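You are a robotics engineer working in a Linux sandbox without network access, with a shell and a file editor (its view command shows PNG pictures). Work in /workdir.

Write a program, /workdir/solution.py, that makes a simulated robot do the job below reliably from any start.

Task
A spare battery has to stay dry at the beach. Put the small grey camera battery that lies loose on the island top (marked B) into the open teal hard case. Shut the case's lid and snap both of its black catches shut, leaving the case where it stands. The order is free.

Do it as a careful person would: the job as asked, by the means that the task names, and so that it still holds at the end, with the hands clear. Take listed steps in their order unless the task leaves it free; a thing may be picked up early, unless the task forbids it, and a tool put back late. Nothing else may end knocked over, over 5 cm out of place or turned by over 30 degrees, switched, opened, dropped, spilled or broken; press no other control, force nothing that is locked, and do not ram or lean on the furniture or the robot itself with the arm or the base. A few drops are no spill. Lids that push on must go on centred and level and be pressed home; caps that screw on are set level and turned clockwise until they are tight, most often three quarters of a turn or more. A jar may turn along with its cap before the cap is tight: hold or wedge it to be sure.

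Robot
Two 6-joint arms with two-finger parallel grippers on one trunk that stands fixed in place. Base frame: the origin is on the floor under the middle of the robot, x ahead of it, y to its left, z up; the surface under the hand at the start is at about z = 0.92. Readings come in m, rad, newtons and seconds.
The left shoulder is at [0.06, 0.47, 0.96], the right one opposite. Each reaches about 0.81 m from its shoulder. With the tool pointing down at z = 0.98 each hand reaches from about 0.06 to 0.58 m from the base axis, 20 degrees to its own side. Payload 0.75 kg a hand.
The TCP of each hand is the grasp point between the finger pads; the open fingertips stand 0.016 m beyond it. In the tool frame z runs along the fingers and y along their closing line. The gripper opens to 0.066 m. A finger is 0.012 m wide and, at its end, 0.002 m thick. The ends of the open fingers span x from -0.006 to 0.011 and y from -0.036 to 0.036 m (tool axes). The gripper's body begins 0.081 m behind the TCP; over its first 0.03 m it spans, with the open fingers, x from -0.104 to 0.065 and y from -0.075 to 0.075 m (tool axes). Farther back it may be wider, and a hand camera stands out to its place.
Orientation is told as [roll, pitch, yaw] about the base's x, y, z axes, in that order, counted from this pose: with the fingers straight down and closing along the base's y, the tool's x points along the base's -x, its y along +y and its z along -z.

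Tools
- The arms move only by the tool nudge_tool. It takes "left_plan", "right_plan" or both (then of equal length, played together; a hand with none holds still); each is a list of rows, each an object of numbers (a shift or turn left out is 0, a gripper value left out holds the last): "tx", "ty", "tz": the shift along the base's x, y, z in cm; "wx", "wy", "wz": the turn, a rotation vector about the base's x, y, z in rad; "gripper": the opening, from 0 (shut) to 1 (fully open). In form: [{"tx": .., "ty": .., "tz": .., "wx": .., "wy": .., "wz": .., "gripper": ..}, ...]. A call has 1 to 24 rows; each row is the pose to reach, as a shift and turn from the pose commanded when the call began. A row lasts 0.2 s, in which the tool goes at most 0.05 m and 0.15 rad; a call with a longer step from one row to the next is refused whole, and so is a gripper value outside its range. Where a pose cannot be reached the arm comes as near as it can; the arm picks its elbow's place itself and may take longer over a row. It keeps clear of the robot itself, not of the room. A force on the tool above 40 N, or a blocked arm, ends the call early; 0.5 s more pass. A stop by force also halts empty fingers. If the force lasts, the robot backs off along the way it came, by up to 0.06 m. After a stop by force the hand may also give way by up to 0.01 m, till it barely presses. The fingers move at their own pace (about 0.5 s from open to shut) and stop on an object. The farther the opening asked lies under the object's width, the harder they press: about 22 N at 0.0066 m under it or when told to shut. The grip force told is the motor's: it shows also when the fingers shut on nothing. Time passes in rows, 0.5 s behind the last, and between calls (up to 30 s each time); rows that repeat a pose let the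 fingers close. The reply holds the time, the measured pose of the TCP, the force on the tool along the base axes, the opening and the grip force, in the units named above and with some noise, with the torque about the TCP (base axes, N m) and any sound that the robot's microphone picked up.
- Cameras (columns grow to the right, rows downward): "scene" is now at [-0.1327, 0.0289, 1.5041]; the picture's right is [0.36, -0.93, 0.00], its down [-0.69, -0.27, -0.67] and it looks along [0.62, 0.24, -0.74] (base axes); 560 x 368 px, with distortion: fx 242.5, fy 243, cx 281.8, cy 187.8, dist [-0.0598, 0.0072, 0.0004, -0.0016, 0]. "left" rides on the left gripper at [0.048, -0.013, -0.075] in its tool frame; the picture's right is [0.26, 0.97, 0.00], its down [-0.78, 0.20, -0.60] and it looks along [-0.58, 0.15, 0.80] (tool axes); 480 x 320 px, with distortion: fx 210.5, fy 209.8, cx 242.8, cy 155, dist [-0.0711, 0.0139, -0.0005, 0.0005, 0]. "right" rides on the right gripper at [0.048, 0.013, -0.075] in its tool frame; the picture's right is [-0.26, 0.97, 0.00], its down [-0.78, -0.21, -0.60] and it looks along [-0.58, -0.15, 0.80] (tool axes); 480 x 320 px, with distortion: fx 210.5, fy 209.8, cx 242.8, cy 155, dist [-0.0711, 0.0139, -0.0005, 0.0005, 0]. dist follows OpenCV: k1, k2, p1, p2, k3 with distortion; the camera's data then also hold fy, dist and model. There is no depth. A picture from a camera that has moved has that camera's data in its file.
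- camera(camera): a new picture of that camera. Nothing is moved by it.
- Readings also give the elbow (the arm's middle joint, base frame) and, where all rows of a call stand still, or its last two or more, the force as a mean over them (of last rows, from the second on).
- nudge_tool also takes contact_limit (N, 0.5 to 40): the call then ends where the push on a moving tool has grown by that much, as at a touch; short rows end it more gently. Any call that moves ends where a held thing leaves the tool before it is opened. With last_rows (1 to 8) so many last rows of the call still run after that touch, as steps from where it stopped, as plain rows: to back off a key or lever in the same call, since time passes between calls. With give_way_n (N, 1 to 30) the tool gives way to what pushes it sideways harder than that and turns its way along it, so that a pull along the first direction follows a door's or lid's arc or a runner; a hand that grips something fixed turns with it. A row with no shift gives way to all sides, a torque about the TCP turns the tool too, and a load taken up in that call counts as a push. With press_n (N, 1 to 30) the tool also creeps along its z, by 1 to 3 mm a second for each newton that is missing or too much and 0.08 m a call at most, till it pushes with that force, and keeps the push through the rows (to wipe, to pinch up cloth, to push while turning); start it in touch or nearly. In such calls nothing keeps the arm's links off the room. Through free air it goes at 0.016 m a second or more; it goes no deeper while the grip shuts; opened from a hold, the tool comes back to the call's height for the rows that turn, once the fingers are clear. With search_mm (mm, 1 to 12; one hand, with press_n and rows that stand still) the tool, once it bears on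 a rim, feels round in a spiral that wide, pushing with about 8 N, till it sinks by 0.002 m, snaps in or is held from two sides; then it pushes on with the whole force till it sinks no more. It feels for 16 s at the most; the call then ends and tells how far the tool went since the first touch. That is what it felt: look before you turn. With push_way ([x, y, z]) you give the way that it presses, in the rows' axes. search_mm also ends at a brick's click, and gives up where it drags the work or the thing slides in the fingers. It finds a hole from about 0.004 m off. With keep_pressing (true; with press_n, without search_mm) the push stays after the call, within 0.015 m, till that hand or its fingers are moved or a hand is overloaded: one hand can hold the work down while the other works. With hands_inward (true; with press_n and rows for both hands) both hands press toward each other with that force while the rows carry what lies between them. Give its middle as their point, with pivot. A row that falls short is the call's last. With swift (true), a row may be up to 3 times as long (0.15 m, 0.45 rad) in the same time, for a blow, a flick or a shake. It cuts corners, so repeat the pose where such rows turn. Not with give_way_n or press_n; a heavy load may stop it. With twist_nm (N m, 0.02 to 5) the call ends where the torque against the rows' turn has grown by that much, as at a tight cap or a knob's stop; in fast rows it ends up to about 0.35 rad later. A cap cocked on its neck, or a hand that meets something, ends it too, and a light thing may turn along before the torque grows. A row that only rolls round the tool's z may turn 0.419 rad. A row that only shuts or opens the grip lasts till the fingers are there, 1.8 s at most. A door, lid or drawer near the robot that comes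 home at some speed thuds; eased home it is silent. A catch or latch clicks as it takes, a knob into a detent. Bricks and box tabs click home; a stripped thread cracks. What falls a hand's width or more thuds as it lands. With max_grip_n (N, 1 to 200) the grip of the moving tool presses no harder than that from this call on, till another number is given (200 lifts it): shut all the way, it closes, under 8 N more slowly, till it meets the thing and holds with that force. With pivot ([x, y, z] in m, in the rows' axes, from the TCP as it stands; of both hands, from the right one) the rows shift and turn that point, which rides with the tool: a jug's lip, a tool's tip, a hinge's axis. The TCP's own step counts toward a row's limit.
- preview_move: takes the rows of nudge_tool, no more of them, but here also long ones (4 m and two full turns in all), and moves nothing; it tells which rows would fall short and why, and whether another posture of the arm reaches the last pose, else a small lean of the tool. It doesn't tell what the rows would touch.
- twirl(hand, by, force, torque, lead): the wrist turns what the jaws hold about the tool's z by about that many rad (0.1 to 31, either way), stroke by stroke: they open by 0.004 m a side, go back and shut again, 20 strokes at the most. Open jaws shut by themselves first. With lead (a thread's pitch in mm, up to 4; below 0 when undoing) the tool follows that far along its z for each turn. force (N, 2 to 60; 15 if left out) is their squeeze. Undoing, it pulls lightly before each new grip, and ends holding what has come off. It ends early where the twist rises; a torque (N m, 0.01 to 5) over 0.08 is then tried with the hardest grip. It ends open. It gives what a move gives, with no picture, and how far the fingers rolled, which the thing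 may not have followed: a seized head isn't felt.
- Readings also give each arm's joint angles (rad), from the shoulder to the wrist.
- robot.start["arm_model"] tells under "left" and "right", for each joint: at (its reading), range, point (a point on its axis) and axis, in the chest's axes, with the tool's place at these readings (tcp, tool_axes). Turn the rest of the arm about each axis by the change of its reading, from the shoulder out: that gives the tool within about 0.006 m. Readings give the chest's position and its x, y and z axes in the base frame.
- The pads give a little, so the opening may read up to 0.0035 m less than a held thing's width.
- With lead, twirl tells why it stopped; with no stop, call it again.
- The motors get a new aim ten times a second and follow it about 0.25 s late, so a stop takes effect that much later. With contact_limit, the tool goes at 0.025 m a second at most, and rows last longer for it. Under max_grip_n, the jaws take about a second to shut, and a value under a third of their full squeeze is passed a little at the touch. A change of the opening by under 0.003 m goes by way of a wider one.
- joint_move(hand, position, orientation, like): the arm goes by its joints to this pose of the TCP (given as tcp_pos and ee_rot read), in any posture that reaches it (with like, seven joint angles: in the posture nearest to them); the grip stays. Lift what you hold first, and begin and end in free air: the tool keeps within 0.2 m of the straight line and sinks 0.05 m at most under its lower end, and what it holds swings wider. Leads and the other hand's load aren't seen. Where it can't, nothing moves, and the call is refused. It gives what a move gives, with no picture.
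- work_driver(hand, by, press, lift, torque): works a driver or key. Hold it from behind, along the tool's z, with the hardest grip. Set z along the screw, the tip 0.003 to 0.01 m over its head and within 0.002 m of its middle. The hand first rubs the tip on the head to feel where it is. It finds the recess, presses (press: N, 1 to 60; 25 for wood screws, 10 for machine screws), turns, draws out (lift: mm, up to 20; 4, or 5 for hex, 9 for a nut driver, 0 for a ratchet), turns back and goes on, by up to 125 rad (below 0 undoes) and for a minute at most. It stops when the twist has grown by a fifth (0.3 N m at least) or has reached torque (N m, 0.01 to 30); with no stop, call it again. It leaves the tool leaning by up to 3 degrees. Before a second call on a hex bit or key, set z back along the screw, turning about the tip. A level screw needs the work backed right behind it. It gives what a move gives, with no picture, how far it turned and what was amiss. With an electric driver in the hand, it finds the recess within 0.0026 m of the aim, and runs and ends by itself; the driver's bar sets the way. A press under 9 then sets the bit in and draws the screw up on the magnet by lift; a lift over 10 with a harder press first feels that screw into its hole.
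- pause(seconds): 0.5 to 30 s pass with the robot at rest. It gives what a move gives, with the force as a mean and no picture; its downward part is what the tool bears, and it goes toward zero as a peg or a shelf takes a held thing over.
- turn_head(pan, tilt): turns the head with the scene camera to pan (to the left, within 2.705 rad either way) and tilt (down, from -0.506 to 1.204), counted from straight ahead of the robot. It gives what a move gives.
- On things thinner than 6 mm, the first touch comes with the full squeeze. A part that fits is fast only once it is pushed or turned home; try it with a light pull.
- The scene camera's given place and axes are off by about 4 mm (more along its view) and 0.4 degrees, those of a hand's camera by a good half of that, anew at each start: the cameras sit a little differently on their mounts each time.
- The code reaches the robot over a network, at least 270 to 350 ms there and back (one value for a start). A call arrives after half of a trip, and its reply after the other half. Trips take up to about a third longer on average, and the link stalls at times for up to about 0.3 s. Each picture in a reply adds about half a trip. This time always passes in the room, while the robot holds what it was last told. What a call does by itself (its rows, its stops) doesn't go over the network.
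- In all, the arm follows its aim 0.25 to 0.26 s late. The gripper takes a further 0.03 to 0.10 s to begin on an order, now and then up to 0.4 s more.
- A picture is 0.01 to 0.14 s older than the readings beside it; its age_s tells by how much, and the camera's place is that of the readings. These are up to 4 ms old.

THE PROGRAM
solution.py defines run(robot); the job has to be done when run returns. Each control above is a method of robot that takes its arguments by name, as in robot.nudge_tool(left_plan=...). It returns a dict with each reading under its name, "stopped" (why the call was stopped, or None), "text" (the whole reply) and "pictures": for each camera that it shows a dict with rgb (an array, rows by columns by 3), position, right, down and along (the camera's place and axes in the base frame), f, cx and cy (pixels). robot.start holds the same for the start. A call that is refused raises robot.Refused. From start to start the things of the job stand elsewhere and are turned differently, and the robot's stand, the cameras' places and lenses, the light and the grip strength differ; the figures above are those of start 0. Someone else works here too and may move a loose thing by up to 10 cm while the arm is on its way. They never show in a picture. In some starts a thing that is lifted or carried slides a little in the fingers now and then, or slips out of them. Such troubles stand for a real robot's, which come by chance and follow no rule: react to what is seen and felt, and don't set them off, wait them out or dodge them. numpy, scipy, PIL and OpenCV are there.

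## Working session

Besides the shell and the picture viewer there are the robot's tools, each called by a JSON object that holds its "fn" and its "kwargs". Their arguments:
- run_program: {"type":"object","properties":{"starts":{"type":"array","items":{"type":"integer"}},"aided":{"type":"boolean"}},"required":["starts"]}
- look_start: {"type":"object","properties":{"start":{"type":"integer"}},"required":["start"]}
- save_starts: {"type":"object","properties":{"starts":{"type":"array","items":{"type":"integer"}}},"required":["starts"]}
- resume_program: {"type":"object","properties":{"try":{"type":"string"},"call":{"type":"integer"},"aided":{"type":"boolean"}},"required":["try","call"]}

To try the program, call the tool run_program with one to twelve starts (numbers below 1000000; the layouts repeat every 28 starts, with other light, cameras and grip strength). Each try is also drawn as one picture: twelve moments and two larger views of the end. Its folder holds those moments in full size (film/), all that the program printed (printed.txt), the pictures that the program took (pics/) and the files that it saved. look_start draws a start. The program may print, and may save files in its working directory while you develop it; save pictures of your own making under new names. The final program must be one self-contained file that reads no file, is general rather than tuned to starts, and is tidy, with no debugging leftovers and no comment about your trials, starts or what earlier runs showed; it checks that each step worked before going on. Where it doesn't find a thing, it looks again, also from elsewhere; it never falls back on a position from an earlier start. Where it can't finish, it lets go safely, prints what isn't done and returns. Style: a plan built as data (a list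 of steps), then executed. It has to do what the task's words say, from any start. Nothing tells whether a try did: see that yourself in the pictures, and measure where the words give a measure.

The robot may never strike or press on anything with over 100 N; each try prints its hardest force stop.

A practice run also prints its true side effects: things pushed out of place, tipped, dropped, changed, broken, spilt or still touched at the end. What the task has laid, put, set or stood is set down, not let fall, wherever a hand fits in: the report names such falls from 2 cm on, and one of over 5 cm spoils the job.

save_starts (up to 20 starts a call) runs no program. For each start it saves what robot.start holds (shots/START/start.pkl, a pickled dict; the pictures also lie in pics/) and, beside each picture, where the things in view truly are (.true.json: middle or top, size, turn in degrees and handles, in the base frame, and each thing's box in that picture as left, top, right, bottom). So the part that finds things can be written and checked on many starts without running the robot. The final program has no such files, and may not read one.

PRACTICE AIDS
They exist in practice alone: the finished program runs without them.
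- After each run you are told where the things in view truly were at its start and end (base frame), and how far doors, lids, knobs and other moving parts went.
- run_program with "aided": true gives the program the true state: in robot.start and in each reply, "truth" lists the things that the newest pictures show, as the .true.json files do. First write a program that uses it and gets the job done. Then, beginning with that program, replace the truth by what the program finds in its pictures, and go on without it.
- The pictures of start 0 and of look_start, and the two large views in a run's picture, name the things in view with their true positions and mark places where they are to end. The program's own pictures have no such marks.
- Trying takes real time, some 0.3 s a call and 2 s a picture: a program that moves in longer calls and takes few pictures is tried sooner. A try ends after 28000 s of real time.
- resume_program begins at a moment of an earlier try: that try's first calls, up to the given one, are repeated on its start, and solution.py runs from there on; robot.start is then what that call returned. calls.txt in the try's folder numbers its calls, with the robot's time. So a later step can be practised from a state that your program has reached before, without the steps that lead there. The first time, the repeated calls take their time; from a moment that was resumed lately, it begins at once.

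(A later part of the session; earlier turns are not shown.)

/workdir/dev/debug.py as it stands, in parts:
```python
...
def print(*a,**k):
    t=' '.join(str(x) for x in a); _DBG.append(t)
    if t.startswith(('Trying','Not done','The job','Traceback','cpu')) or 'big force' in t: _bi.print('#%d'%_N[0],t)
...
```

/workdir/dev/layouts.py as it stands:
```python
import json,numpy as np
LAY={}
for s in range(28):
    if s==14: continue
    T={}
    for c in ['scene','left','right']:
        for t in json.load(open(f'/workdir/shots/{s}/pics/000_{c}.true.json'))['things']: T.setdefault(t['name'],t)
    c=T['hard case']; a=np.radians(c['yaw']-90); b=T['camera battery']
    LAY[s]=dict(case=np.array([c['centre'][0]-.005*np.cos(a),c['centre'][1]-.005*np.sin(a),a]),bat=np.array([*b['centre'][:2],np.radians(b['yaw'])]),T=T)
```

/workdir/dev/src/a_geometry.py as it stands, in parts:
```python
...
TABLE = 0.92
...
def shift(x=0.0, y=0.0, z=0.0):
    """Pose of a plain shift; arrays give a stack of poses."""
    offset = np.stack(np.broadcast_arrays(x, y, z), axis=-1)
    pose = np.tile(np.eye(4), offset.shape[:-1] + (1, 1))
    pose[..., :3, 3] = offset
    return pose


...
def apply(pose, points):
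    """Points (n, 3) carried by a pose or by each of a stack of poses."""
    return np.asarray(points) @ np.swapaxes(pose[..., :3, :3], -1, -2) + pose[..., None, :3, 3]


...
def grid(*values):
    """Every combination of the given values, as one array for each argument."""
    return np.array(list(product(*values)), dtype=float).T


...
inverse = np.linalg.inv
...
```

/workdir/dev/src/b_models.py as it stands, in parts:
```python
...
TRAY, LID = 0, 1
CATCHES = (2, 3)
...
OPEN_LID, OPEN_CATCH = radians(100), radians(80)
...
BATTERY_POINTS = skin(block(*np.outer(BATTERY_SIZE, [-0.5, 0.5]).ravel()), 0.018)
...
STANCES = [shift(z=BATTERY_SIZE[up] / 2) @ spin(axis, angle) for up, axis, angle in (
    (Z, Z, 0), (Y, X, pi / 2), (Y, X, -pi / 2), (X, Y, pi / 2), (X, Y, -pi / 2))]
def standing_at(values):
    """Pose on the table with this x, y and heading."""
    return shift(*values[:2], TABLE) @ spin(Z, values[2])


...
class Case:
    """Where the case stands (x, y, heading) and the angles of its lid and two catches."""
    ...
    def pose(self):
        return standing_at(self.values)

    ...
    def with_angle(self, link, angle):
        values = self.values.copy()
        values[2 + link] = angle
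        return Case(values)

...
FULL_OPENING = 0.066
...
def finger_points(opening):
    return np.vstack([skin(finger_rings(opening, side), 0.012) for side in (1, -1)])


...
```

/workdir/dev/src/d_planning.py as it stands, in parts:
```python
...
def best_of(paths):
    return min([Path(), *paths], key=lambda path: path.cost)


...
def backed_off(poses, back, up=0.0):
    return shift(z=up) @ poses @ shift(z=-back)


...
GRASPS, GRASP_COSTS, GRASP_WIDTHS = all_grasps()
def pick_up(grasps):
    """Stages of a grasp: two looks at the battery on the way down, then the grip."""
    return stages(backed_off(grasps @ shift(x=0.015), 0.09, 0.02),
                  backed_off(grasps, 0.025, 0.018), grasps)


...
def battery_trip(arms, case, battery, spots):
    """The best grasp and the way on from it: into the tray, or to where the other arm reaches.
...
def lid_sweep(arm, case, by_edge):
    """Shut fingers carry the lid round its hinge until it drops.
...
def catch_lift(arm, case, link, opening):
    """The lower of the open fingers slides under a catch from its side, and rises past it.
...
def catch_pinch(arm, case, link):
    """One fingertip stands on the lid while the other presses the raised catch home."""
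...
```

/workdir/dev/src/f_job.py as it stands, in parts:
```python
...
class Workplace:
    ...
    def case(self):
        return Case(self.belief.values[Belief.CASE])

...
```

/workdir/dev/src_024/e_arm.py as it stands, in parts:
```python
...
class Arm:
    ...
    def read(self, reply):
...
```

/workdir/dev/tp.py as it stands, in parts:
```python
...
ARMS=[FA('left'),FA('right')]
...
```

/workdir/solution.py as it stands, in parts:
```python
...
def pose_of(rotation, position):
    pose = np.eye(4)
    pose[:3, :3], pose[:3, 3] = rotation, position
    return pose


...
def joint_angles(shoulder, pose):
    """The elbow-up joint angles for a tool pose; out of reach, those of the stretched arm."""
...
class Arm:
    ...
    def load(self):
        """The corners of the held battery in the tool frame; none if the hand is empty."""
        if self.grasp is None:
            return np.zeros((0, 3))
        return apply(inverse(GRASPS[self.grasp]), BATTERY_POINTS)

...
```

View /workdir/dev/m.png

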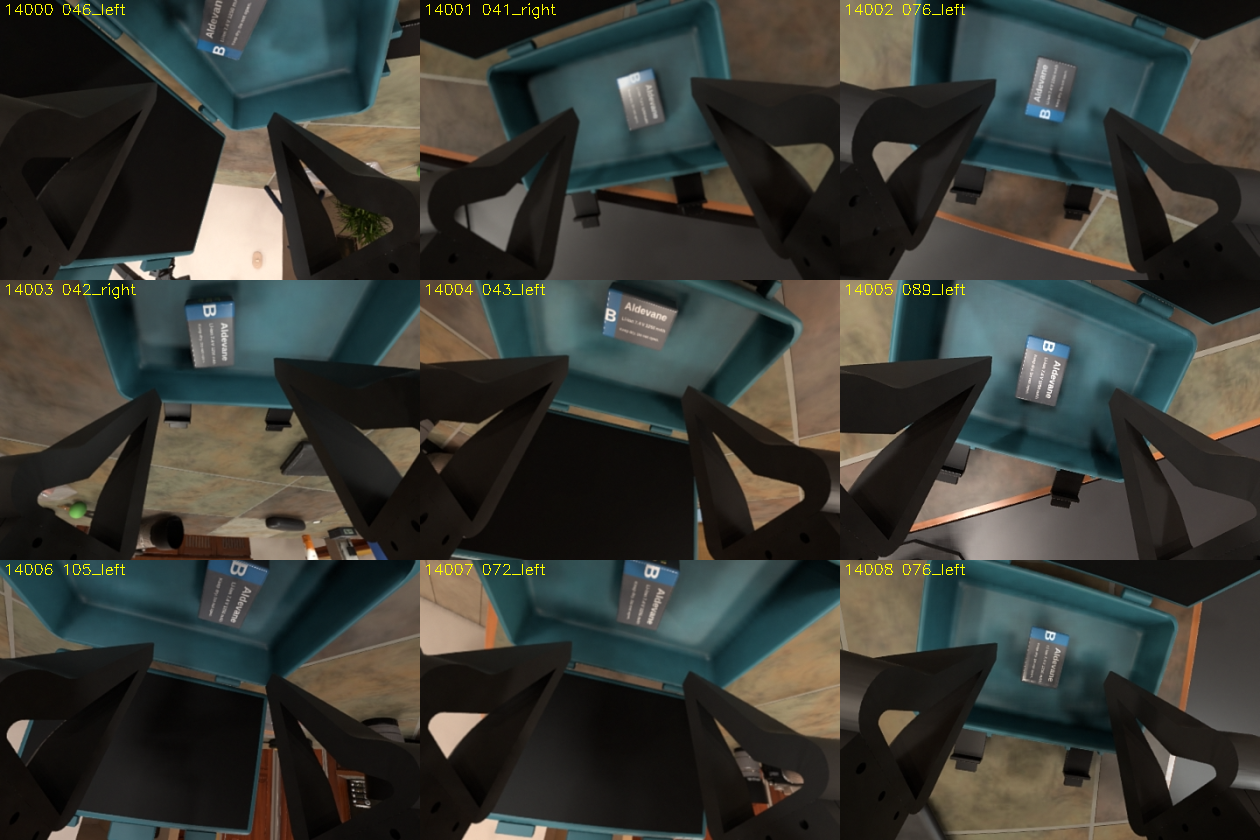

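View /workdir/runs/036_start14006/film.png

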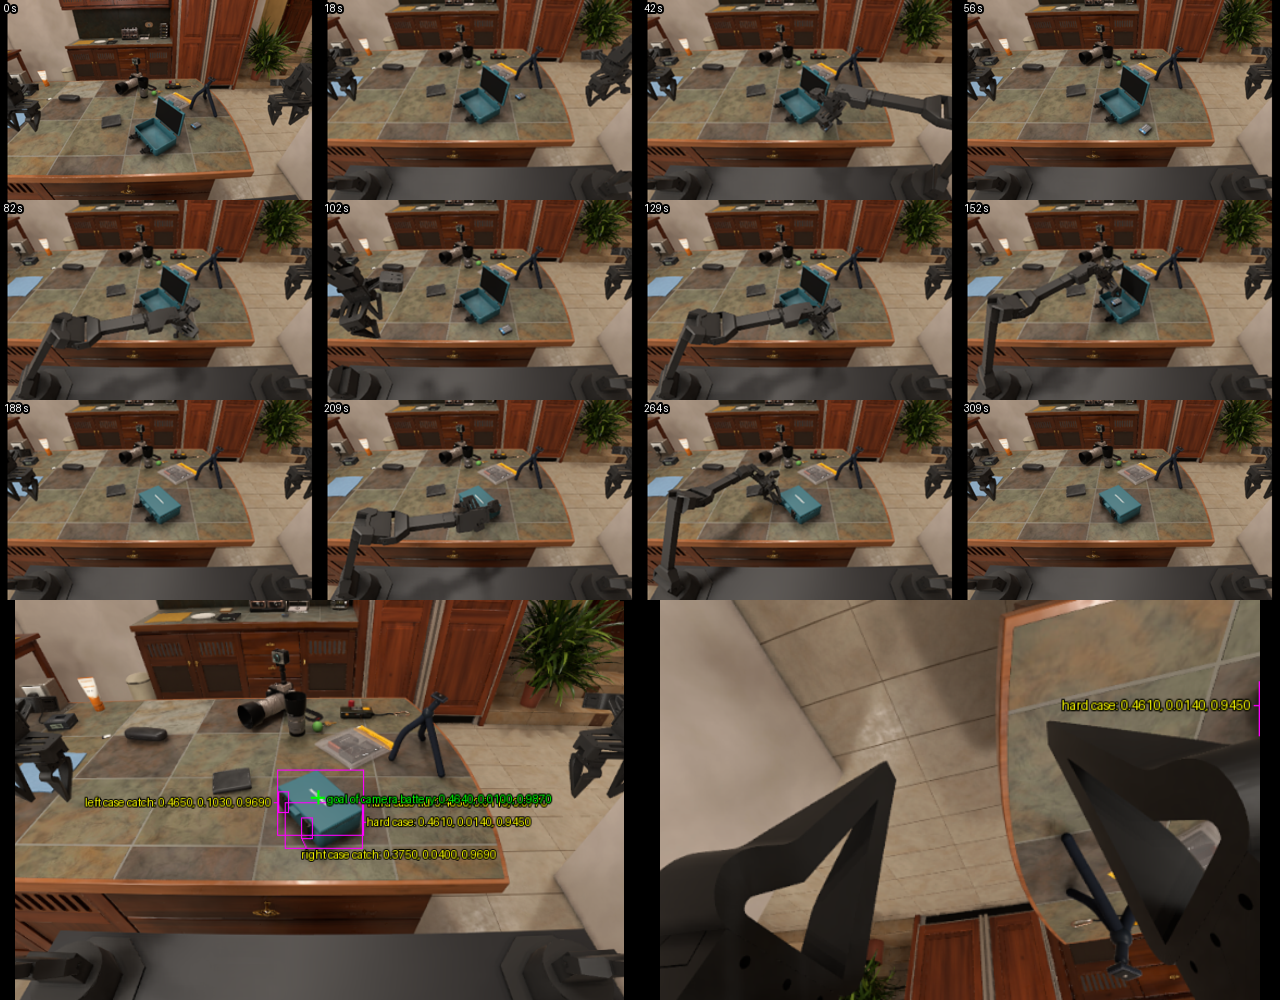

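```bash
cd /workdir && cat dev/debug.py && cat dev/build.sh
```

```text
# ======================= dev only: logging wrapper
import pickle as _pk, time as _tm, traceback as _tb
np.set_printoptions(precision=1, suppress=True, linewidth=200)
import builtins as _bi
_DBG=[]
def print(*a,**k):
    t=' '.join(str(x) for x in a); _DBG.append(t)
    if t.startswith(('Trying','Not done','The job','Traceback','cpu')) or 'big force' in t: _bi.print('#%d'%_N[0],t)
_LOG=[]; _T={}; _N=[0]; _P=[None]
_STD=('time','left_tcp','left_ee','left_con','left_mom','left_grip','left_joint a','left_elbow','right_tcp','right_ee','right_con','right_mom','right_grip','right_joint a','right_elbow','chest','head','taken','left joints allow','right joints allow','left_mean','right_mean','stops so far')
_wrap=lambda a:(a+pi)%(2*pi)-pi
def _truth(r):
    tr=r.get('truth') or []
    if isinstance(tr,dict): tr=tr.get('things',[])
    for t in tr: _T[t['name']]=t
class _Rec:
    def __init__(s,r): s._r=r; s.start=r.start; s.Refused=r.Refused; _truth(r.start)
    def __getattr__(s,n):
        f=getattr(s._r,n)
        def g(**k):
            r=f(**k); _N[0]+=1; _truth(r)
            ex=[l for l in r['text'].split('\n') if l and not l.startswith(_STD)]
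            if ex and n!='camera': print('   #%d'%_N[0],n,ex)
            for h in ('left','right'):
                F=r.get(h+'_contact_force')
                if F is not None and np.linalg.norm(F)>33: print('   #%d big force'%_N[0],h,F)
            _LOG.append((_N[0],n,k,r,deepcopy(_P[0].belief.values) if _P[0] else None)); return r
        return g
def _st():
    p=_P[0]; c=p.case.values; s='case %.3f %.3f %.1f ang %s'%(c[0],c[1],np.degrees(_wrap(c[2])),np.degrees(c[3:]))
    if 'hard case' in _T:
        t=_T['hard case']; a=radians(t['yaw']-90); g=lambda k:_T[k]['now'] if k in _T else None
        s+=' err %s %.1f true %s %s %s'%((c[:2]-np.array(t['centre'][:2])+.005*np.array([np.cos(a),np.sin(a)]))*1e3,np.degrees(_wrap(c[2]-a)),g('hard case lid'),g('left case catch'),g('right case catch'))
    return s
def _patch(owner,name,after):
    f=owner[name] if isinstance(owner,dict) else getattr(owner,name)
    def g(*a,**k):
        r=f(*a,**k); after(r,*a,**k); return r
    if isinstance(owner,dict): owner[name]=g
    else: setattr(owner,name,g)
_FITS=[]
_acc=Workplace.accept
def _accept(s,pic,fits,least):
    before=[a.pose for a in s.arms]; c0=s.case.pose; v0,s0=s.belief.values.copy(),s.belief.spread.copy()
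    r=_acc(s,pic,fits,least)
    d=[(inverse(s.case.pose)@a.pose-inverse(c0)@b)[:3,3]*1e3 for a,b in zip(s.arms,before) if not a.parked]
    _FITS.append((_N[0],v0,s0,s.belief.values.copy(),pic.pose.copy(),[a.mount for a in s.arms],[a.width for a in s.arms],[None if a.grasp is None else inverse(GRASPS[a.grasp]) for a in s.arms]))
    print(' #%d fit q'%_N[0],[round(float(f[0]),2) for f in fits],'hand shift',*d,_st(),*['dq%s'%(s.belief.values[a.part]*1e3).round() for a in s.arms if not a.parked]); return r
Workplace.accept=_accept
_sb=Workplace.see_battery
def _see(s,pic,wanted,close=False):
    before=[a.pose for a in s.arms]; b0=s.battery; r=_sb(s,pic,wanted,close); b=s.battery
    d=[(a.pose[:3,3]-b[:3,3]-p[:3,3]+b0[:3,3])*1e3 for a,p in zip(s.arms,before) if not a.parked]
    t=_T.get('camera battery')
    print(' #%d battery'%_N[0],r,'stance',[i for i,x in enumerate(STANCES) if x is s.stance],'%.3f %.3f'%tuple(b[:2,3]),'hand shift',*d,'err %s %.0f tilt %s'%((b[:3,3]-t['centre'])*1e3,np.degrees(_wrap(s.belief.values[8]-radians(t['yaw']))),t.get('tilt')) if t else ''); return r
Workplace.see_battery=_see
_G=globals()
_patch(_G,'find_label',lambda r,*a:print('   label %.2f'%r[0]))
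_patch(_G,'catch_angle',lambda r,p,c,l:print('   catch',l,None if r is None else round(np.degrees(r))))
_patch(Arm,'glide',lambda r,s,pose,**k:print('   #%d glide %s err'%(_N[0],k),(s.pose-pose)[:3,3]*1e3))
_patch(Arm,'settle',lambda r,s,pose:print('   #%d settle err'%_N[0],(s.pose-pose)[:3,3]*1e3))
_patch(Arm,'grip',lambda r,s,o:print('   #%d grip %.3f -> %.4f %.0fN'%(_N[0],o,s.width,s.squeeze)))
_patch(Arm,'go_to',lambda r,s,goal,*a:print('   #%d go_to %s err'%(_N[0],s.side),(s.pose-tool_pose(s.shoulder,goal))[:3,3]*1e3))
_ap=Workplace.approach
def _approach(place,path,frame):
    if np.isfinite(path.cost):
        z=path.poses[-1][:3,2]; print('  path',path.arm.side,'cost %.1f heading %.0f lean %.0f open %.3f'%(path.cost,np.degrees(np.arctan2(z[1],z[0])),np.degrees(np.arccos(-z[2])),path.opening))
    return _ap(place,path,frame)
Workplace.approach=_approach
for _n in ('get_ready','move_battery','shut_lid','raise_catch','snap_catch','recover'):
    def _mk(f,n):
        def g(place):
            _P[0]=place; print('== #%d %s'%(_N[0],n)); return f(place)
        return g
    _G[_n]=_mk(_G[_n],_n)
_run=run
def run(robot):
    t=_tm.process_time()
    try: _run(_Rec(robot))
    except SystemError: pass
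    except Exception: print(_tb.format_exc())
    finally:
        _pk.dump((_LOG,_FITS),open('log.pkl','wb')); print('cpu %.0f'%(_tm.process_time()-t)); open('dbg.txt','w').write('\n'.join(_DBG)+'\n')
_patch(_G,'shows_in_tray',lambda r,*a:print('   in tray',r))
#!/bin/bash
cd /workdir; cat dev/src/*.py > solution.py
[ "$1" = final ] || cat dev/debug.py >> solution.py
python3 -m py_compile solution.py && wc -l solution.py
```

```bash
cd /workdir
dev/build.sh
```

```text
1615 solution.py
```

{"fn": "run_program", "kwargs": {"starts": [14006], "aided": true}}

```text
start 14006: the program ran to its end; ended at 304 s after 176 calls; force stops 1, the hardest at 40 N; side effects: none; picture: runs/037_start14006/film.png
truly, at the start (base frame, m): camera battery middle [0.541, -0.222, 0.929], turned -59.0 degrees; hard case middle [0.457, 0.015, 0.945], turned -145.0 degrees; hard case lid middle [0.51, -0.061, 1.037], turned to 100.4 degrees (shut 0.0, open 120.0); left case catch middle [0.452, 0.119, 0.948], turned to 80.0 degrees (shut 0.0, open 80.0); right case catch middle [0.362, 0.056, 0.948], turned to 80.0 degrees (shut 0.0, open 80.0); tripod leg middle [0.64, -0.357, 0.95], turned to -0.0 degrees (shut -60.0, open 60.0); tripod leg middle [0.672, -0.342, 0.996], turned to -0.0 degrees (shut -60.0, open 60.0); wallet middle [0.6, 0.27, 0.929], turned -76.0 degrees; tripod head middle [0.722, -0.334, 1.132], turned to 12.0 degrees (shut -45.0, open 45.0); tripod leg middle [0.705, -0.326, 1.042], turned to -0.0 degrees (shut -60.0, open 60.0)
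truly, at the end (base frame, m): hard case middle [0.458, 0.013, 0.945], turned -145.0 degrees; hard case lid middle [0.46, 0.01, 0.977], turned to -0.0 degrees (shut 0.0, open 120.0); left case catch middle [0.464, 0.102, 0.969], turned to 0.0 degrees (shut 0.0, open 80.0); right case catch middle [0.373, 0.04, 0.969], turned to 0.0 degrees (shut 0.0, open 80.0)
truly, parts that move: hard case lid turns from 0 (shut) to 120 (open) degrees: 100.4 at the start, -0 to 100.5 on the way, -0 at the end; left case catch turns from 0 (shut) to 80 (open) degrees: 80 at the start, 0 to 80 on the way, 0 at the end; right case catch turns from 0 (shut) to 80 (open) degrees: 80 at the start, 0 to 80 on the way, 0 at the end; tripod leg turns from -60 (shut) to 60 (open) degrees: -0 at the start, -0 to -0 on the way, -0 at the end; tripod leg turns from -60 (shut) to 60 (open) degrees: -0 at the start, -0 to -0 on the way, -0 at the end; tripod head turns from -45 (shut) to 45 (open) degrees: 12 at the start, 12 to 12 on the way, 12 at the end; tripod leg turns from -60 (shut) to 60 (open) degrees: -0 at the start, -0 to -0 on the way, -0 at the end; tripod leg turns from -60 (shut) to 60 (open) degrees: -0 at the start, -0 to -0 on the way, -0 at the end
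#48    #48 big force left [-13.4, 31.7, -11.8]
#48 Trying to put the battery into the case: stopped in row 9 (left hand): the force on the tool passed its limit at 40 N (the readings are from after the stop); the commanded pose is now the measured one.
#49    #49 big force left [13.0, -31.6, 3.3]
#50    #50 big force left [12.0, -30.9, 3.5]
#176 The job is done.
#176 cpu 36
```

```bash
cd /workdir && cp dev/final_035.py solution.py && sed -n 1,75p runs/037_start14006/dbg.txt | cut -c1-230; python3 - <<'E'
import pickle,numpy as np,sys
sys.path.insert(0,'/workdir')
import solution as S
np.set_printoptions(precision=3,suppress=True,linewidth=200)
LOG,FITS=pickle.load(open('runs/037_start14006/log.pkl','rb'))
for n,name,k,r,b in LOG:
    if 33<=n<=58 or 60<=n<=74:
        if name!='nudge_tool': continue
        rows=k.get('left_plan')
        print(n,len(rows or []),np.array(r['left_tcp_pos']),'F',np.array(r['left_contact_force']),'M',np.array(r['left_moment']),'q',np.array(r['left_joint angles']))
E
```

```text
== #0 get_ready
   #1 go_to left err [0.1 0.2 1.4]
   #3 go_to right err [-1.   0.2  1. ]
 #8 fit q [0.96, 0.96, 0.96, 0.96] hand shift case 0.464 0.012 125.2 ang [100.7  80.3  80.9] err [3.8 0.7] 0.2 true 100.4 80.0 80.0
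== #8 move_battery
   label 0.83
 #8 battery True stance [0] 0.543 -0.223 hand shift err [ 1.9 -0.8  0. ] 0 tilt 0
  path right cost 0.0 heading 90 lean 10 open 0.066
   #10 go_to right err [ -1.2   2.2 -11.6]
   label 0.79
 #11 battery True stance [0] 0.542 -0.221 hand shift [ 1.9 -4.8 -2.6] err [1.  0.8 0. ] 1 tilt 0
   #13 glide {'step': 0.04} err [-1.2 -0.2 -1.8]
   label 0.71
 #14 battery True stance [0] 0.541 -0.223 hand shift [ 1.   2.  -0.4] err [-0.1 -1.2  0. ] 1 tilt 0
   #17 settle err [ 1.3 -1.7  1.2]
   #20 glide {'touching': True} err [ 0.8 -0.2  1. ]
   #21 grip 0.000 -> 0.0509 33N
   #22 glide {'step': 0.04} err [ 1.   0.1 -5.3]
  path right cost 2.5 heading 45 lean 10 open 0.066
   #23 go_to right err [-1.2  0.3  5.8]
   #24 settle err [-0.7  1.3  0.2]
   #25 glide {'step': 0.02} err [0.4 0.1 0.8]
   #26 glide {'step': 0.02, 'touching': True} err [1.1 0.4 4.3]
   #27 grip 0.066 -> 0.0655 0N
   #29 glide {'step': 0.025} err [-0.7  1.   0.9]
   #30 grip 0.066 -> 0.0661 0N
   #31 go_to right err [-2.5 -1.6  5.5]
 #33 fit q [0.97, 0.97, 0.97, 0.97] hand shift case 0.463 0.012 125.2 ang [100.7  80.4  81.6] err [3.1 1.5] 0.2 true 100.4 80.0 80.0
== #33 move_battery
   label 0.89
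 #33 battery True stance [0] 0.312 -0.111 hand shift err [ 0.2 -0.2  0. ] 1 tilt 0
  path left cost 0.0 heading 0 lean 30 open 0.066
   #35 go_to left err [ -1.6   3.2 -16.5]
   label 0.86
 #36 battery True stance [0] 0.311 -0.112 hand shift [ 2.4  3.2 -2.9] err [-0.7 -1.1  0. ] 1 tilt 0
   #38 glide {'step': 0.04} err [ 0.   0.2 -1.6]
   label 0.80
 #39 battery True stance [0] 0.310 -0.111 hand shift [ 1.9 -1.1 -1. ] err [-2.1 -0.4  0. ] 1 tilt 0
   #42 settle err [-0.9 -1.  -4. ]
   #45 glide {'touching': True} err [-0.1 -0.1  0.2]
   #46 grip 0.000 -> 0.0351 33N
   #47 glide {'step': 0.04} err [ 0.3  1.  -7.9]
  path left cost 1.3 heading 180 lean 30 open 0.052
   #48 nudge_tool ['stopped in row 9 (left hand): the force on the tool passed its limit at 40 N (the readings are from after the stop); the commanded pose is now the measured one']
   #48 big force left [-13.4, 31.7, -11.8]
Trying to put the battery into the case: stopped in row 9 (left hand): the force on the tool passed its limit at 40 N (the readings are from after the stop); the commanded pose is now the measured one.
== #48 recover
  path left cost 0.1 heading -60 lean 30 open 0.052
   #49 big force left [13.0, -31.6, 3.3]
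   #49 go_to left err [ 1.9 -2.4 -0.8]
   #50 big force left [12.0, -30.9, 3.5]
   #50 settle err [-0.3 -0.3  1.2]
   #51 glide {'step': 0.02} err [-1.4  0.8  4.6]
   #52 glide {'step': 0.02, 'touching': True} err [-1.  -1.   9.1]
   #53 grip 0.052 -> 0.0521 0N
   #55 glide {'step': 0.025} err [-1.1 -0.4 -4.3]
   #56 grip 0.066 -> 0.0663 0N
   #57 go_to left err [-0.4  1.9 12. ]
 #59 fit q [0.97, 0.97, 0.97, 0.97] hand shift case 0.463 0.012 125.3 ang [100.7  80.4  81.9] err [2.8 1.5] 0.3 true 100.4 80.0 80.0
== #59 move_battery
   label 0.88
 #59 battery True stance [0] 0.310 -0.112 hand shift err [-0.3  0.8  0. ] -0 tilt 0
  path left cost 0.0 heading 0 lean 30 open 0.066
   #61 go_to left err [-3.1  5.  -7.6]
   label 0.88
 #62 battery True stance [0] 0.309 -0.112 hand shift [ 0.7  0.2 -0.5] err [-0.8  0.9  0. ] 1 tilt 0
   #64 glide {'step': 0.04} err [-0.   2.  -1.7]
   label 0.85
 #65 battery True stance [0] 0.309 -0.112 hand shift [ 0.6 -0.   0. ] err [-1.4  1.   0. ] 1 tilt 0
   #66 settle err [ 0.8 -0.4  1.2]
   #69 glide {'touching': True} err [0.8 0.6 0. ]
   #70 grip 0.000 -> 0.0351 33N
   #71 glide {'step': 0.04} err [ 1.2 -0.  -7.2]
  path left cost 2.3 heading 180 lean 30 open 0.052
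   #72 go_to left err [-1.1 -1.2 -0.6]
34 11 [0.119 0.275 1.181] F [ 2.8 -6.7 10. ] M [ 0.03  0.11 -0.11] q [ 1.279 -0.463  0.     1.602  0.     1.943  0.012]
35 14 [ 0.269 -0.066  1.013] F [-8.  21.7 -5.5] M [0.44 0.07 0.15] q [ 1.281  0.476  0.     1.131 -0.271  1.11   0.545]
37 2 [ 0.284 -0.085  0.996] F [-8.6 23.7 -4.9] M [0.45 0.04 0.1 ] q [ 1.264  0.56   0.     1.052 -0.265  1.079  0.541]
38 2 [ 0.3   -0.104  0.98 ] F [-8.5 25.1 -4.5] M [0.4  0.19 0.1 ] q [ 1.244  0.656  0.     0.942 -0.248  1.072  0.534]
40 2 [ 0.299 -0.104  0.981] F [ 0.7  0.4 -3.7] M [-0.37 -0.07 -0.17] q [ 1.244  0.658  0.     0.939 -0.248  1.077  0.543]
41 1 [ 0.298 -0.104  0.978] F [  9.4 -28.1   4.5] M [0.38 0.23 0.07] q [ 1.25   0.658  0.     0.949 -0.26   1.072  0.552]
42 1 [ 0.297 -0.104  0.979] F [  9.  -27.2   1.6] M [0.37 0.07 0.11] q [ 1.251  0.654  0.     0.949 -0.257  1.072  0.548]
43 3 [ 0.299 -0.105  0.978] F [-5.8 13.  -0.4] M [0.48 0.08 0.12] q [ 1.246  0.654  0.     0.955 -0.25   1.052  0.548]
44 4 [ 0.305 -0.111  0.959] F [ 1.2 -4.2  6.4] M [0.38 0.25 0.07] q [ 1.239  0.689  0.     0.96  -0.255  1.009  0.55 ]
45 3 [ 0.307 -0.113  0.944] F [ 0.7 -6.1  8.2] M [0.35 0.26 0.03] q [ 1.239  0.712  0.     0.967 -0.269  0.988  0.564]
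46 1 [ 0.308 -0.113  0.943] F [  2.2 -10.8   9.8] M [0.57 0.36 0.15] q [ 1.239  0.714  0.     0.969 -0.271  0.983  0.562]
47 3 [ 0.308 -0.112  0.965] F [-3.6 11.  -8.5] M [-0.31 -0.2  -0.08] q [ 1.239  0.712  0.     0.894 -0.258  1.068  0.538]
48 15 [ 0.337 -0.086  1.023] F [-13.4  31.7 -11.8] M [-0.37 -0.11 -0.09] q [ 1.162  0.745  0.     0.613 -0.171  1.372  0.319]
49 5 [ 0.309 -0.115  0.973] F [ 13.  -31.6   3.3] M [0.3  0.06 0.03] q [ 1.189  0.688  0.     0.911 -0.075  1.026  0.175]
50 1 [ 0.307 -0.112  0.975] F [ 12.  -30.9   3.5] M [0.42 0.11 0.03] q [ 1.189  0.66   0.     0.958 -0.073  0.988  0.173]
51 3 [ 0.306 -0.111  0.96 ] F [  5.3 -12.7   4.6] M [0.38 0.15 0.  ] q [ 1.19   0.658  0.     1.011 -0.075  0.937  0.173]
52 2 [ 0.306 -0.113  0.95 ] F [ 2.9 -5.3  6.3] M [0.37 0.2  0.03] q [ 1.19   0.667  0.     1.033 -0.079  0.901  0.173]
53 1 [ 0.308 -0.113  0.949] F [-1.5  4.4  3.8] M [ 0.02  0.1  -0.03] q [ 1.19   0.667  0.     1.037 -0.089  0.897  0.185]
54 3 [ 0.308 -0.113  0.964] F [ 2.  -3.6 -5.1] M [0.19 0.11 0.02] q [ 1.19   0.667  0.     0.984 -0.082  0.953  0.171]
55 1 [ 0.306 -0.113  0.969] F [-1.1  5.6 -9.3] M [-0.28 -0.16  0.  ] q [ 1.19   0.665  0.     0.965 -0.073  0.983  0.171]
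56 1 [ 0.306 -0.112  0.972] F [-2.4  7.9 -9.1] M [-0.29 -0.19 -0.05] q [ 1.19   0.665  0.     0.958 -0.075  0.991  0.171]
57 16 [0.135 0.281 1.193] F [ 1.2 -1.3 -9.7] M [-0.26 -0.19  0.06] q [ 1.19  -0.461  0.     1.557  0.005  1.963  0.021]
58 10 [0.263 0.466 1.18 ] F [ 3.6 -0.9  9. ] M [-0.03  0.44 -0.02] q [ 0.012 -0.454  0.     1.599  0.009  1.957 -0.002]
60 10 [0.137 0.279 1.182] F [ -3.2   8.7 -12. ] M [ 0.15  0.11 -0.07] q [ 1.182 -0.452  0.     1.593  0.01   1.946  0.005]
61 13 [ 0.277 -0.057  1.026] F [-8.8 17.3 -5.3] M [0.48 0.11 0.04] q [ 1.197  0.396  0.     1.223 -0.061  1.004  0.124]
63 2 [ 0.29  -0.082  1.006] F [-3.2  4.7  1.6] M [0.43 0.07 0.04] q [ 1.192  0.506  0.     1.115 -0.058  0.991  0.134]
64 2 [ 0.301 -0.1    0.982] F [-9.8 24.2 -5.7] M [ 0.15  0.06 -0.01] q [ 1.189  0.597  0.     1.042 -0.065  0.969  0.154]
66 2 [ 0.301 -0.103  0.985] F [-8.9 26.2 -6.7] M [-0.35 -0.03 -0.06] q [ 1.19   0.606  0.     1.018 -0.063  0.984  0.161]
67 3 [ 0.301 -0.107  0.972] F [ 1.3 -6.1  6.9] M [0.37 0.22 0.01] q [ 1.192  0.628  0.     1.023 -0.065  0.958  0.162]
68 3 [ 0.305 -0.109  0.96 ] F [ 0.5 -5.5  6.5] M [0.42 0.11 0.04] q [ 1.187  0.648  0.     1.033 -0.065  0.925  0.162]
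69 4 [ 0.307 -0.113  0.944] F [-5.5 11.6  2.1] M [0.36 0.15 0.07] q [ 1.187  0.675  0.     1.031 -0.07   0.901  0.168]
70 1 [ 0.307 -0.113  0.944] F [-9.8 24.  -0.5] M [-0.18 -0.03  0.  ] q [ 1.187  0.677  0.     1.03  -0.07   0.901  0.168]
71 3 [ 0.308 -0.113  0.967] F [-4.4  9.3 -9.6] M [-0.33 -0.21  0.  ] q [ 1.187  0.677  0.     0.953 -0.068  0.99   0.166]
72 20 [0.484 0.027 1.018] F [ 18.4 -18.7   6.4] M [ 0.32  0.23 -0.04] q [ 0.771  0.576  0.     0.963  0.12   1.08  -0.204]
74 1 [0.484 0.028 1.01 ] F [ 23.4 -22.6   5.4] M [ 0.29  0.25 -0.09] q [ 0.768  0.565  0.     1.005  0.138  1.042 -0.197]
```

```bash
cd /workdir && cat dev/tp.py | head -70; echo ----; cat dev/rt6.py | head -50; echo ---; cat dev/sub.py; ls runs/*/log.pkl | wc -l
```

```text
import glob,sys,pickle,time
for f in sorted(glob.glob('/workdir/dev/src/[a-d]_*.py')): exec(open(f).read())
exec(open('/workdir/dev/layouts.py').read())
np.set_printoptions(precision=2,suppress=True,linewidth=170)
class FA:
    def __init__(s,side):
        s.side=side; s.shoulder=np.array([.06,.47 if side=='left' else -.47,.96]); d=pickle.load(open('/workdir/shots/0/start.pkl','rb'))
        tool=pose_of(Rotation.from_euler('xyz',d[side+'_ee_rot']).as_matrix(),d[side+'_tcp_pos'])@FINGERS_DOWN
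        s.mount=inverse(tool)@Picture(d['pictures'][side]).pose; s.palm=palm_points(s.mount)
ARMS=[FA('left'),FA('right')]
def desc(p,frame):
    if not np.isfinite(p.cost): return '   -- none --          '
    T=p.poses[-1]; z=T[:3,2]; q=joint_angles(p.arm.shoulder,frame@p.poses)
    return '%s c%4.1f h%4.0f l%2.0f e%.2f o%2.0f'%(p.arm.side[0].upper(),p.cost,np.degrees(np.arctan2(z[1],z[0])),np.degrees(np.arccos(-z[2])),q[:,2].min(),p.opening*1e3)
----
# old against new route on the unloaded moves of every layout
exec(open('/workdir/dev/tp.py').read())
new=route; src=open('/workdir/dev/src_024/d_planning.py').read(); exec(src[src.index('def route('):]); old=route
PARKED=np.array([0,-.45,1.6,0,1.95,0]); n=d=0
for s in [int(a) for a in sys.argv[1:]]:
    for a in ARMS: a.tried=[]
    L=LAY[s]; op=Case(np.r_[L['case'],OPEN_LID,OPEN_CATCH,OPEN_CATCH]); sh=op.with_angle(LID,0)
    moves=[(op,best_of(lid_sweep(a,op,e) for a in ARMS for e in (False,True)))]
    for link in CATCHES:
        moves.append((sh,best_of(catch_lift(a,sh,link,o) for a in ARMS for o in (.045,FULL_OPENING))))
        up=sh.with_angle(link,radians(22)); moves.append((up,best_of(catch_pinch(a,up,link) for a in ARMS)))
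    for i,(case,p) in enumerate(moves):
        if p.arm is None: print("no path",s,["lid","lift2","pinch2","lift3","pinch3"][i]); continue
        a=p.arm; g=joint_angles(a.shoulder,case.pose@p.poses[0]); pk=np.r_[g[0],PARKED[1:]]
        for st,en in ((pk,g),(g,pk)):
            a.joints=st; c=[f(a,en,case.boxes(),finger_points(FULL_OPENING),False) for f in (old,new)]; n+=1
            if not np.allclose(*c): d+=1; print(s,'differs',np.abs(c[0]-c[1]).max().round(2))
print(n,d)
---
def sub(path,a,b,count=1):
    path={'A':'a_geometry','B':'b_models','C':'c_vision','D':'d_planning','E':'e_arm','F':'f_job'}.get(path,path)
    if '/' not in path: path='/workdir/dev/src/%s.py'%path
    s=open(path).read(); assert a in s,(path,a); open(path,'w').write(s.replace(a,b,count))
60
```

```bash
cd /workdir && cat > dev/el.py <<'E'
import pickle,glob,numpy as np,sys
sys.path.insert(0,'/workdir')
import solution as S
from scipy.spatial.transform import Rotation as R
E=[];W=[]
for f in sorted(glob.glob('runs/*/log.pkl')):
    if int(f[5:8])<15: continue
    try: LOG,_=pickle.load(open(f,'rb'))
    except Exception as e: continue
    last={}
    for n,name,k,r,b in LOG:
        if name!='nudge_tool': continue
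        side='left' if 'left_plan' in k else 'right'
        rows=k[side+'_plan']; q=r[side+'_joint angles']; F=np.linalg.norm(r[side+'_contact_force'])
        E.append((q[3],F))
        if r['stopped']: print(f[5:20],n,'stop e=%.2f'%q[3],r['stopped'][:70])
        if side in last and len(rows)>5:
            p=last[side]; sh=np.array([.06,.47 if side=='left' else -.47,.96])
            T=S.pose_of(R.from_euler('xyz',p[side+'_ee_rot']).as_matrix(),p[side+'_tcp_pos'])@S.FINGERS_DOWN
            P=np.array([S.pose_of(R.from_rotvec([x['wx'],x['wy'],x['wz']]).as_matrix()@T[:3,:3],T[:3,3]+np.array([x['tx'],x['ty'],x['tz']])/100) for x in rows])
            e=S.joint_angles(sh,P)[:,2]; e0=p[side+'_joint angles'][3]
            if e.min()<.8 and e.min()<min(e0,e[-1])-.05: W.append((f[5:20],n,round(e0,2),e.min().round(2),e[-1].round(2)))
        last[side]=r
E=np.array(E)
for lo in np.arange(.5,1.3,.1):
    m=(E[:,0]>=lo)&(E[:,0]<lo+.1)
    if m.any(): print('%.1f n=%d  p50 %.0f p90 %.0f max %.0f'%(lo,m.sum(),*np.percentile(E[m,1],[50,90,100])))
print(len(W)); [print(w) for w in W[:40]]
E
python3 dev/el.py
```

```text
037_start14006/ 48 stop e=0.61 stopped in row 9 (left hand): the force on the tool passed its limit a
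0.5 n=2  p50 29 p90 31 max 31
0.6 n=18  p50 26 p90 32 max 36
0.7 n=49  p50 22 p90 33 max 36
0.8 n=162  p50 24 p90 31 max 34
0.9 n=344  p50 15 p90 28 max 34
1.0 n=528  p50 13 p90 26 max 33
1.1 n=510  p50 11 p90 24 max 28
1.2 n=409  p50 13 p90 23 max 26
20
('015_start0/log.', 25, 0.73, np.float64(0.65), np.float64(0.82))
('015_start0/log.', 102, 0.79, np.float64(0.66), np.float64(0.84))
('015_start3/log.', 20, 1.59, np.float64(0.75), np.float64(0.93))
('015_start3/log.', 35, 0.9, np.float64(0.78), np.float64(1.62))
('015_start9/log.', 23, 1.07, np.float64(0.6), np.float64(0.81))
('016_start12/log', 106, 0.81, np.float64(0.72), np.float64(0.79))
('016_start13/log', 47, 0.98, np.float64(0.58), np.float64(0.94))
('016_start15/log', 48, 1.15, np.float64(0.71), np.float64(0.87))
('016_start17/log', 103, 0.85, np.float64(0.74), np.float64(0.99))
('017_start23/log', 46, 1.26, np.float64(0.58), np.float64(1.12))
('017_start24/log', 55, 0.98, np.float64(0.56), np.float64(1.63))
('017_start25/log', 21, 0.9, np.float64(0.61), np.float64(0.89))
('017_start26/log', 62, 0.93, np.float64(0.56), np.float64(1.59))
('017_start27/log', 23, 0.73, np.float64(0.62), np.float64(0.83))
('019_start27/log', 34, 0.73, np.float64(0.65), np.float64(0.86))
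('019_start9/log.', 22, 1.06, np.float64(0.61), np.float64(0.72))
('033_start3/log.', 23, 1.3, np.float64(0.67), np.float64(0.84))
('033_start3/log.', 36, 0.78, np.float64(0.66), np.float64(1.62))
('037_start14006/', 48, 0.89, np.float64(0.58), np.float64(1.04))
('037_start14006/', 120, 0.97, np.float64(0.74), np.float64(1.06))
```

```bash
cd /workdir && cat dev/layouts.py | head -20; nproc; cat > dev/rt7.py <<'E'
# collect route problems of every layout (with some scatter)
exec(open('/workdir/dev/tp.py').read())
from multiprocessing import Pool
PARKED=np.array([0,-.45,1.6,0,1.95,0])
def job(s):
    out=[]; rng=np.random.default_rng(s); L=LAY[s%28]
    for a in ARMS: a.tried=[]
    op=Case(np.r_[np.array(L['case'])+(s>27)*rng.normal(0,[.005,.005,.03]),OPEN_LID,OPEN_CATCH,OPEN_CATCH]); sh=op.with_angle(LID,0)
    def add(name,a,st,en,case,fing,loaded): out.append((s,name,a.side,st,en,case.values,fing,loaded))
    pk=lambda g:np.r_[g[0],PARKED[1:]]
    bat=standing_at(np.array(L['bat'])+(s>27)*rng.normal(0,[.02,.02,.3]))@STANCES[0]
    x,y=grid(np.arange(.31,.40,.02),np.arange(-.15,.16,.04)); spots=np.c_[x,y,0*x+TABLE]
    for leg in range(2):
        g,p,tray=battery_trip(ARMS,op,bat,spots)
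        if g is None: break
        a=p.arm; q=joint_angles(a.shoulder,bat@pick_up(GRASPS[g])); fr=op.pose if tray else np.eye(4); d=joint_angles(a.shoulder,fr@p.poses)
        add('pick',a,pk(q[0]),q[0],op,finger_points(FULL_OPENING),False)
        up=joint_angles(a.shoulder,shift(z=.024)@bat@GRASPS[g])
        add('carry',a,up,d[0],op,np.vstack([finger_points(GRASP_WIDTHS[g]),apply(inverse(GRASPS[g]),BATTERY_POINTS)]),True)
        add('leave',a,d[0],pk(d[0]),op,finger_points(FULL_OPENING),False)
        if tray: break
        b=p.poses[-1]@inverse(GRASPS[g]); bat=standing_at([b[0,3],b[1,3],np.arctan2(b[1,0],b[0,0])])@STANCES[0]
    p=best_of(lid_sweep(a,op,e) for a in ARMS for e in (False,True))
    if p.arm:
        q=joint_angles(p.arm.shoulder,op.pose@p.poses[0]); add('lid',p.arm,pk(q),q,op,finger_points(FULL_OPENING),False)
        q=joint_angles(p.arm.shoulder,backed_off(op.pose@p.poses[-1],.04,.02)); add('unlid',p.arm,q,pk(q),op,finger_points(0),False)
    prev=None; c=sh
    for link in CATCHES:
        for name in ('lift','pinch'):
            p=best_of(catch_lift(a,c,link,o) for a in ARMS for o in (.045,FULL_OPENING)) if name=='lift' else best_of(catch_pinch(a,c,link) for a in ARMS)
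            if p.arm:
                q=joint_angles(p.arm.shoulder,c.pose@p.poses[0])
                if prev and prev[0] is not p.arm: add('park',prev[0],prev[1],pk(prev[1]),c,finger_points(FULL_OPENING),False); prev=None
                add(name,p.arm,prev[1] if prev else pk(q),q,c,finger_points(FULL_OPENING),False); prev=(p.arm,q)
            c=c.with_angle(link,radians(22) if name=='lift' else 0)
    add('park',prev[0],prev[1],pk(prev[1]),c,finger_points(FULL_OPENING),False)
    return out
if __name__=='__main__':
    with Pool(4) as P: R=sum(P.map(job,[s for s in range(56) if s%28 in LAY]),[])
    pickle.dump(R,open('/workdir/dev/routes.pkl','wb')); print(len(R))
E

```

```text
import json,numpy as np
LAY={}
for s in range(28):
    if s==14: continue
    T={}
    for c in ['scene','left','right']:
        for t in json.load(open(f'/workdir/shots/{s}/pics/000_{c}.true.json'))['things']: T.setdefault(t['name'],t)
    c=T['hard case']; a=np.radians(c['yaw']-90); b=T['camera battery']
    LAY[s]=dict(case=np.array([c['centre'][0]-.005*np.cos(a),c['centre'][1]-.005*np.sin(a),a]),bat=np.array([*b['centre'][:2],np.radians(b['yaw'])]),T=T)
2
```

```bash
cd /workdir && export OMP_NUM_THREADS=1 OPENBLAS_NUM_THREADS=1 && sed -i 's/Pool(4)/Pool(2)/' dev/rt7.py && time python3 dev/rt7.py 2>&1 | tail -5
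```

```text
656
real	2m46.152s
user	5m23.955s
sys	0m1.486s
```

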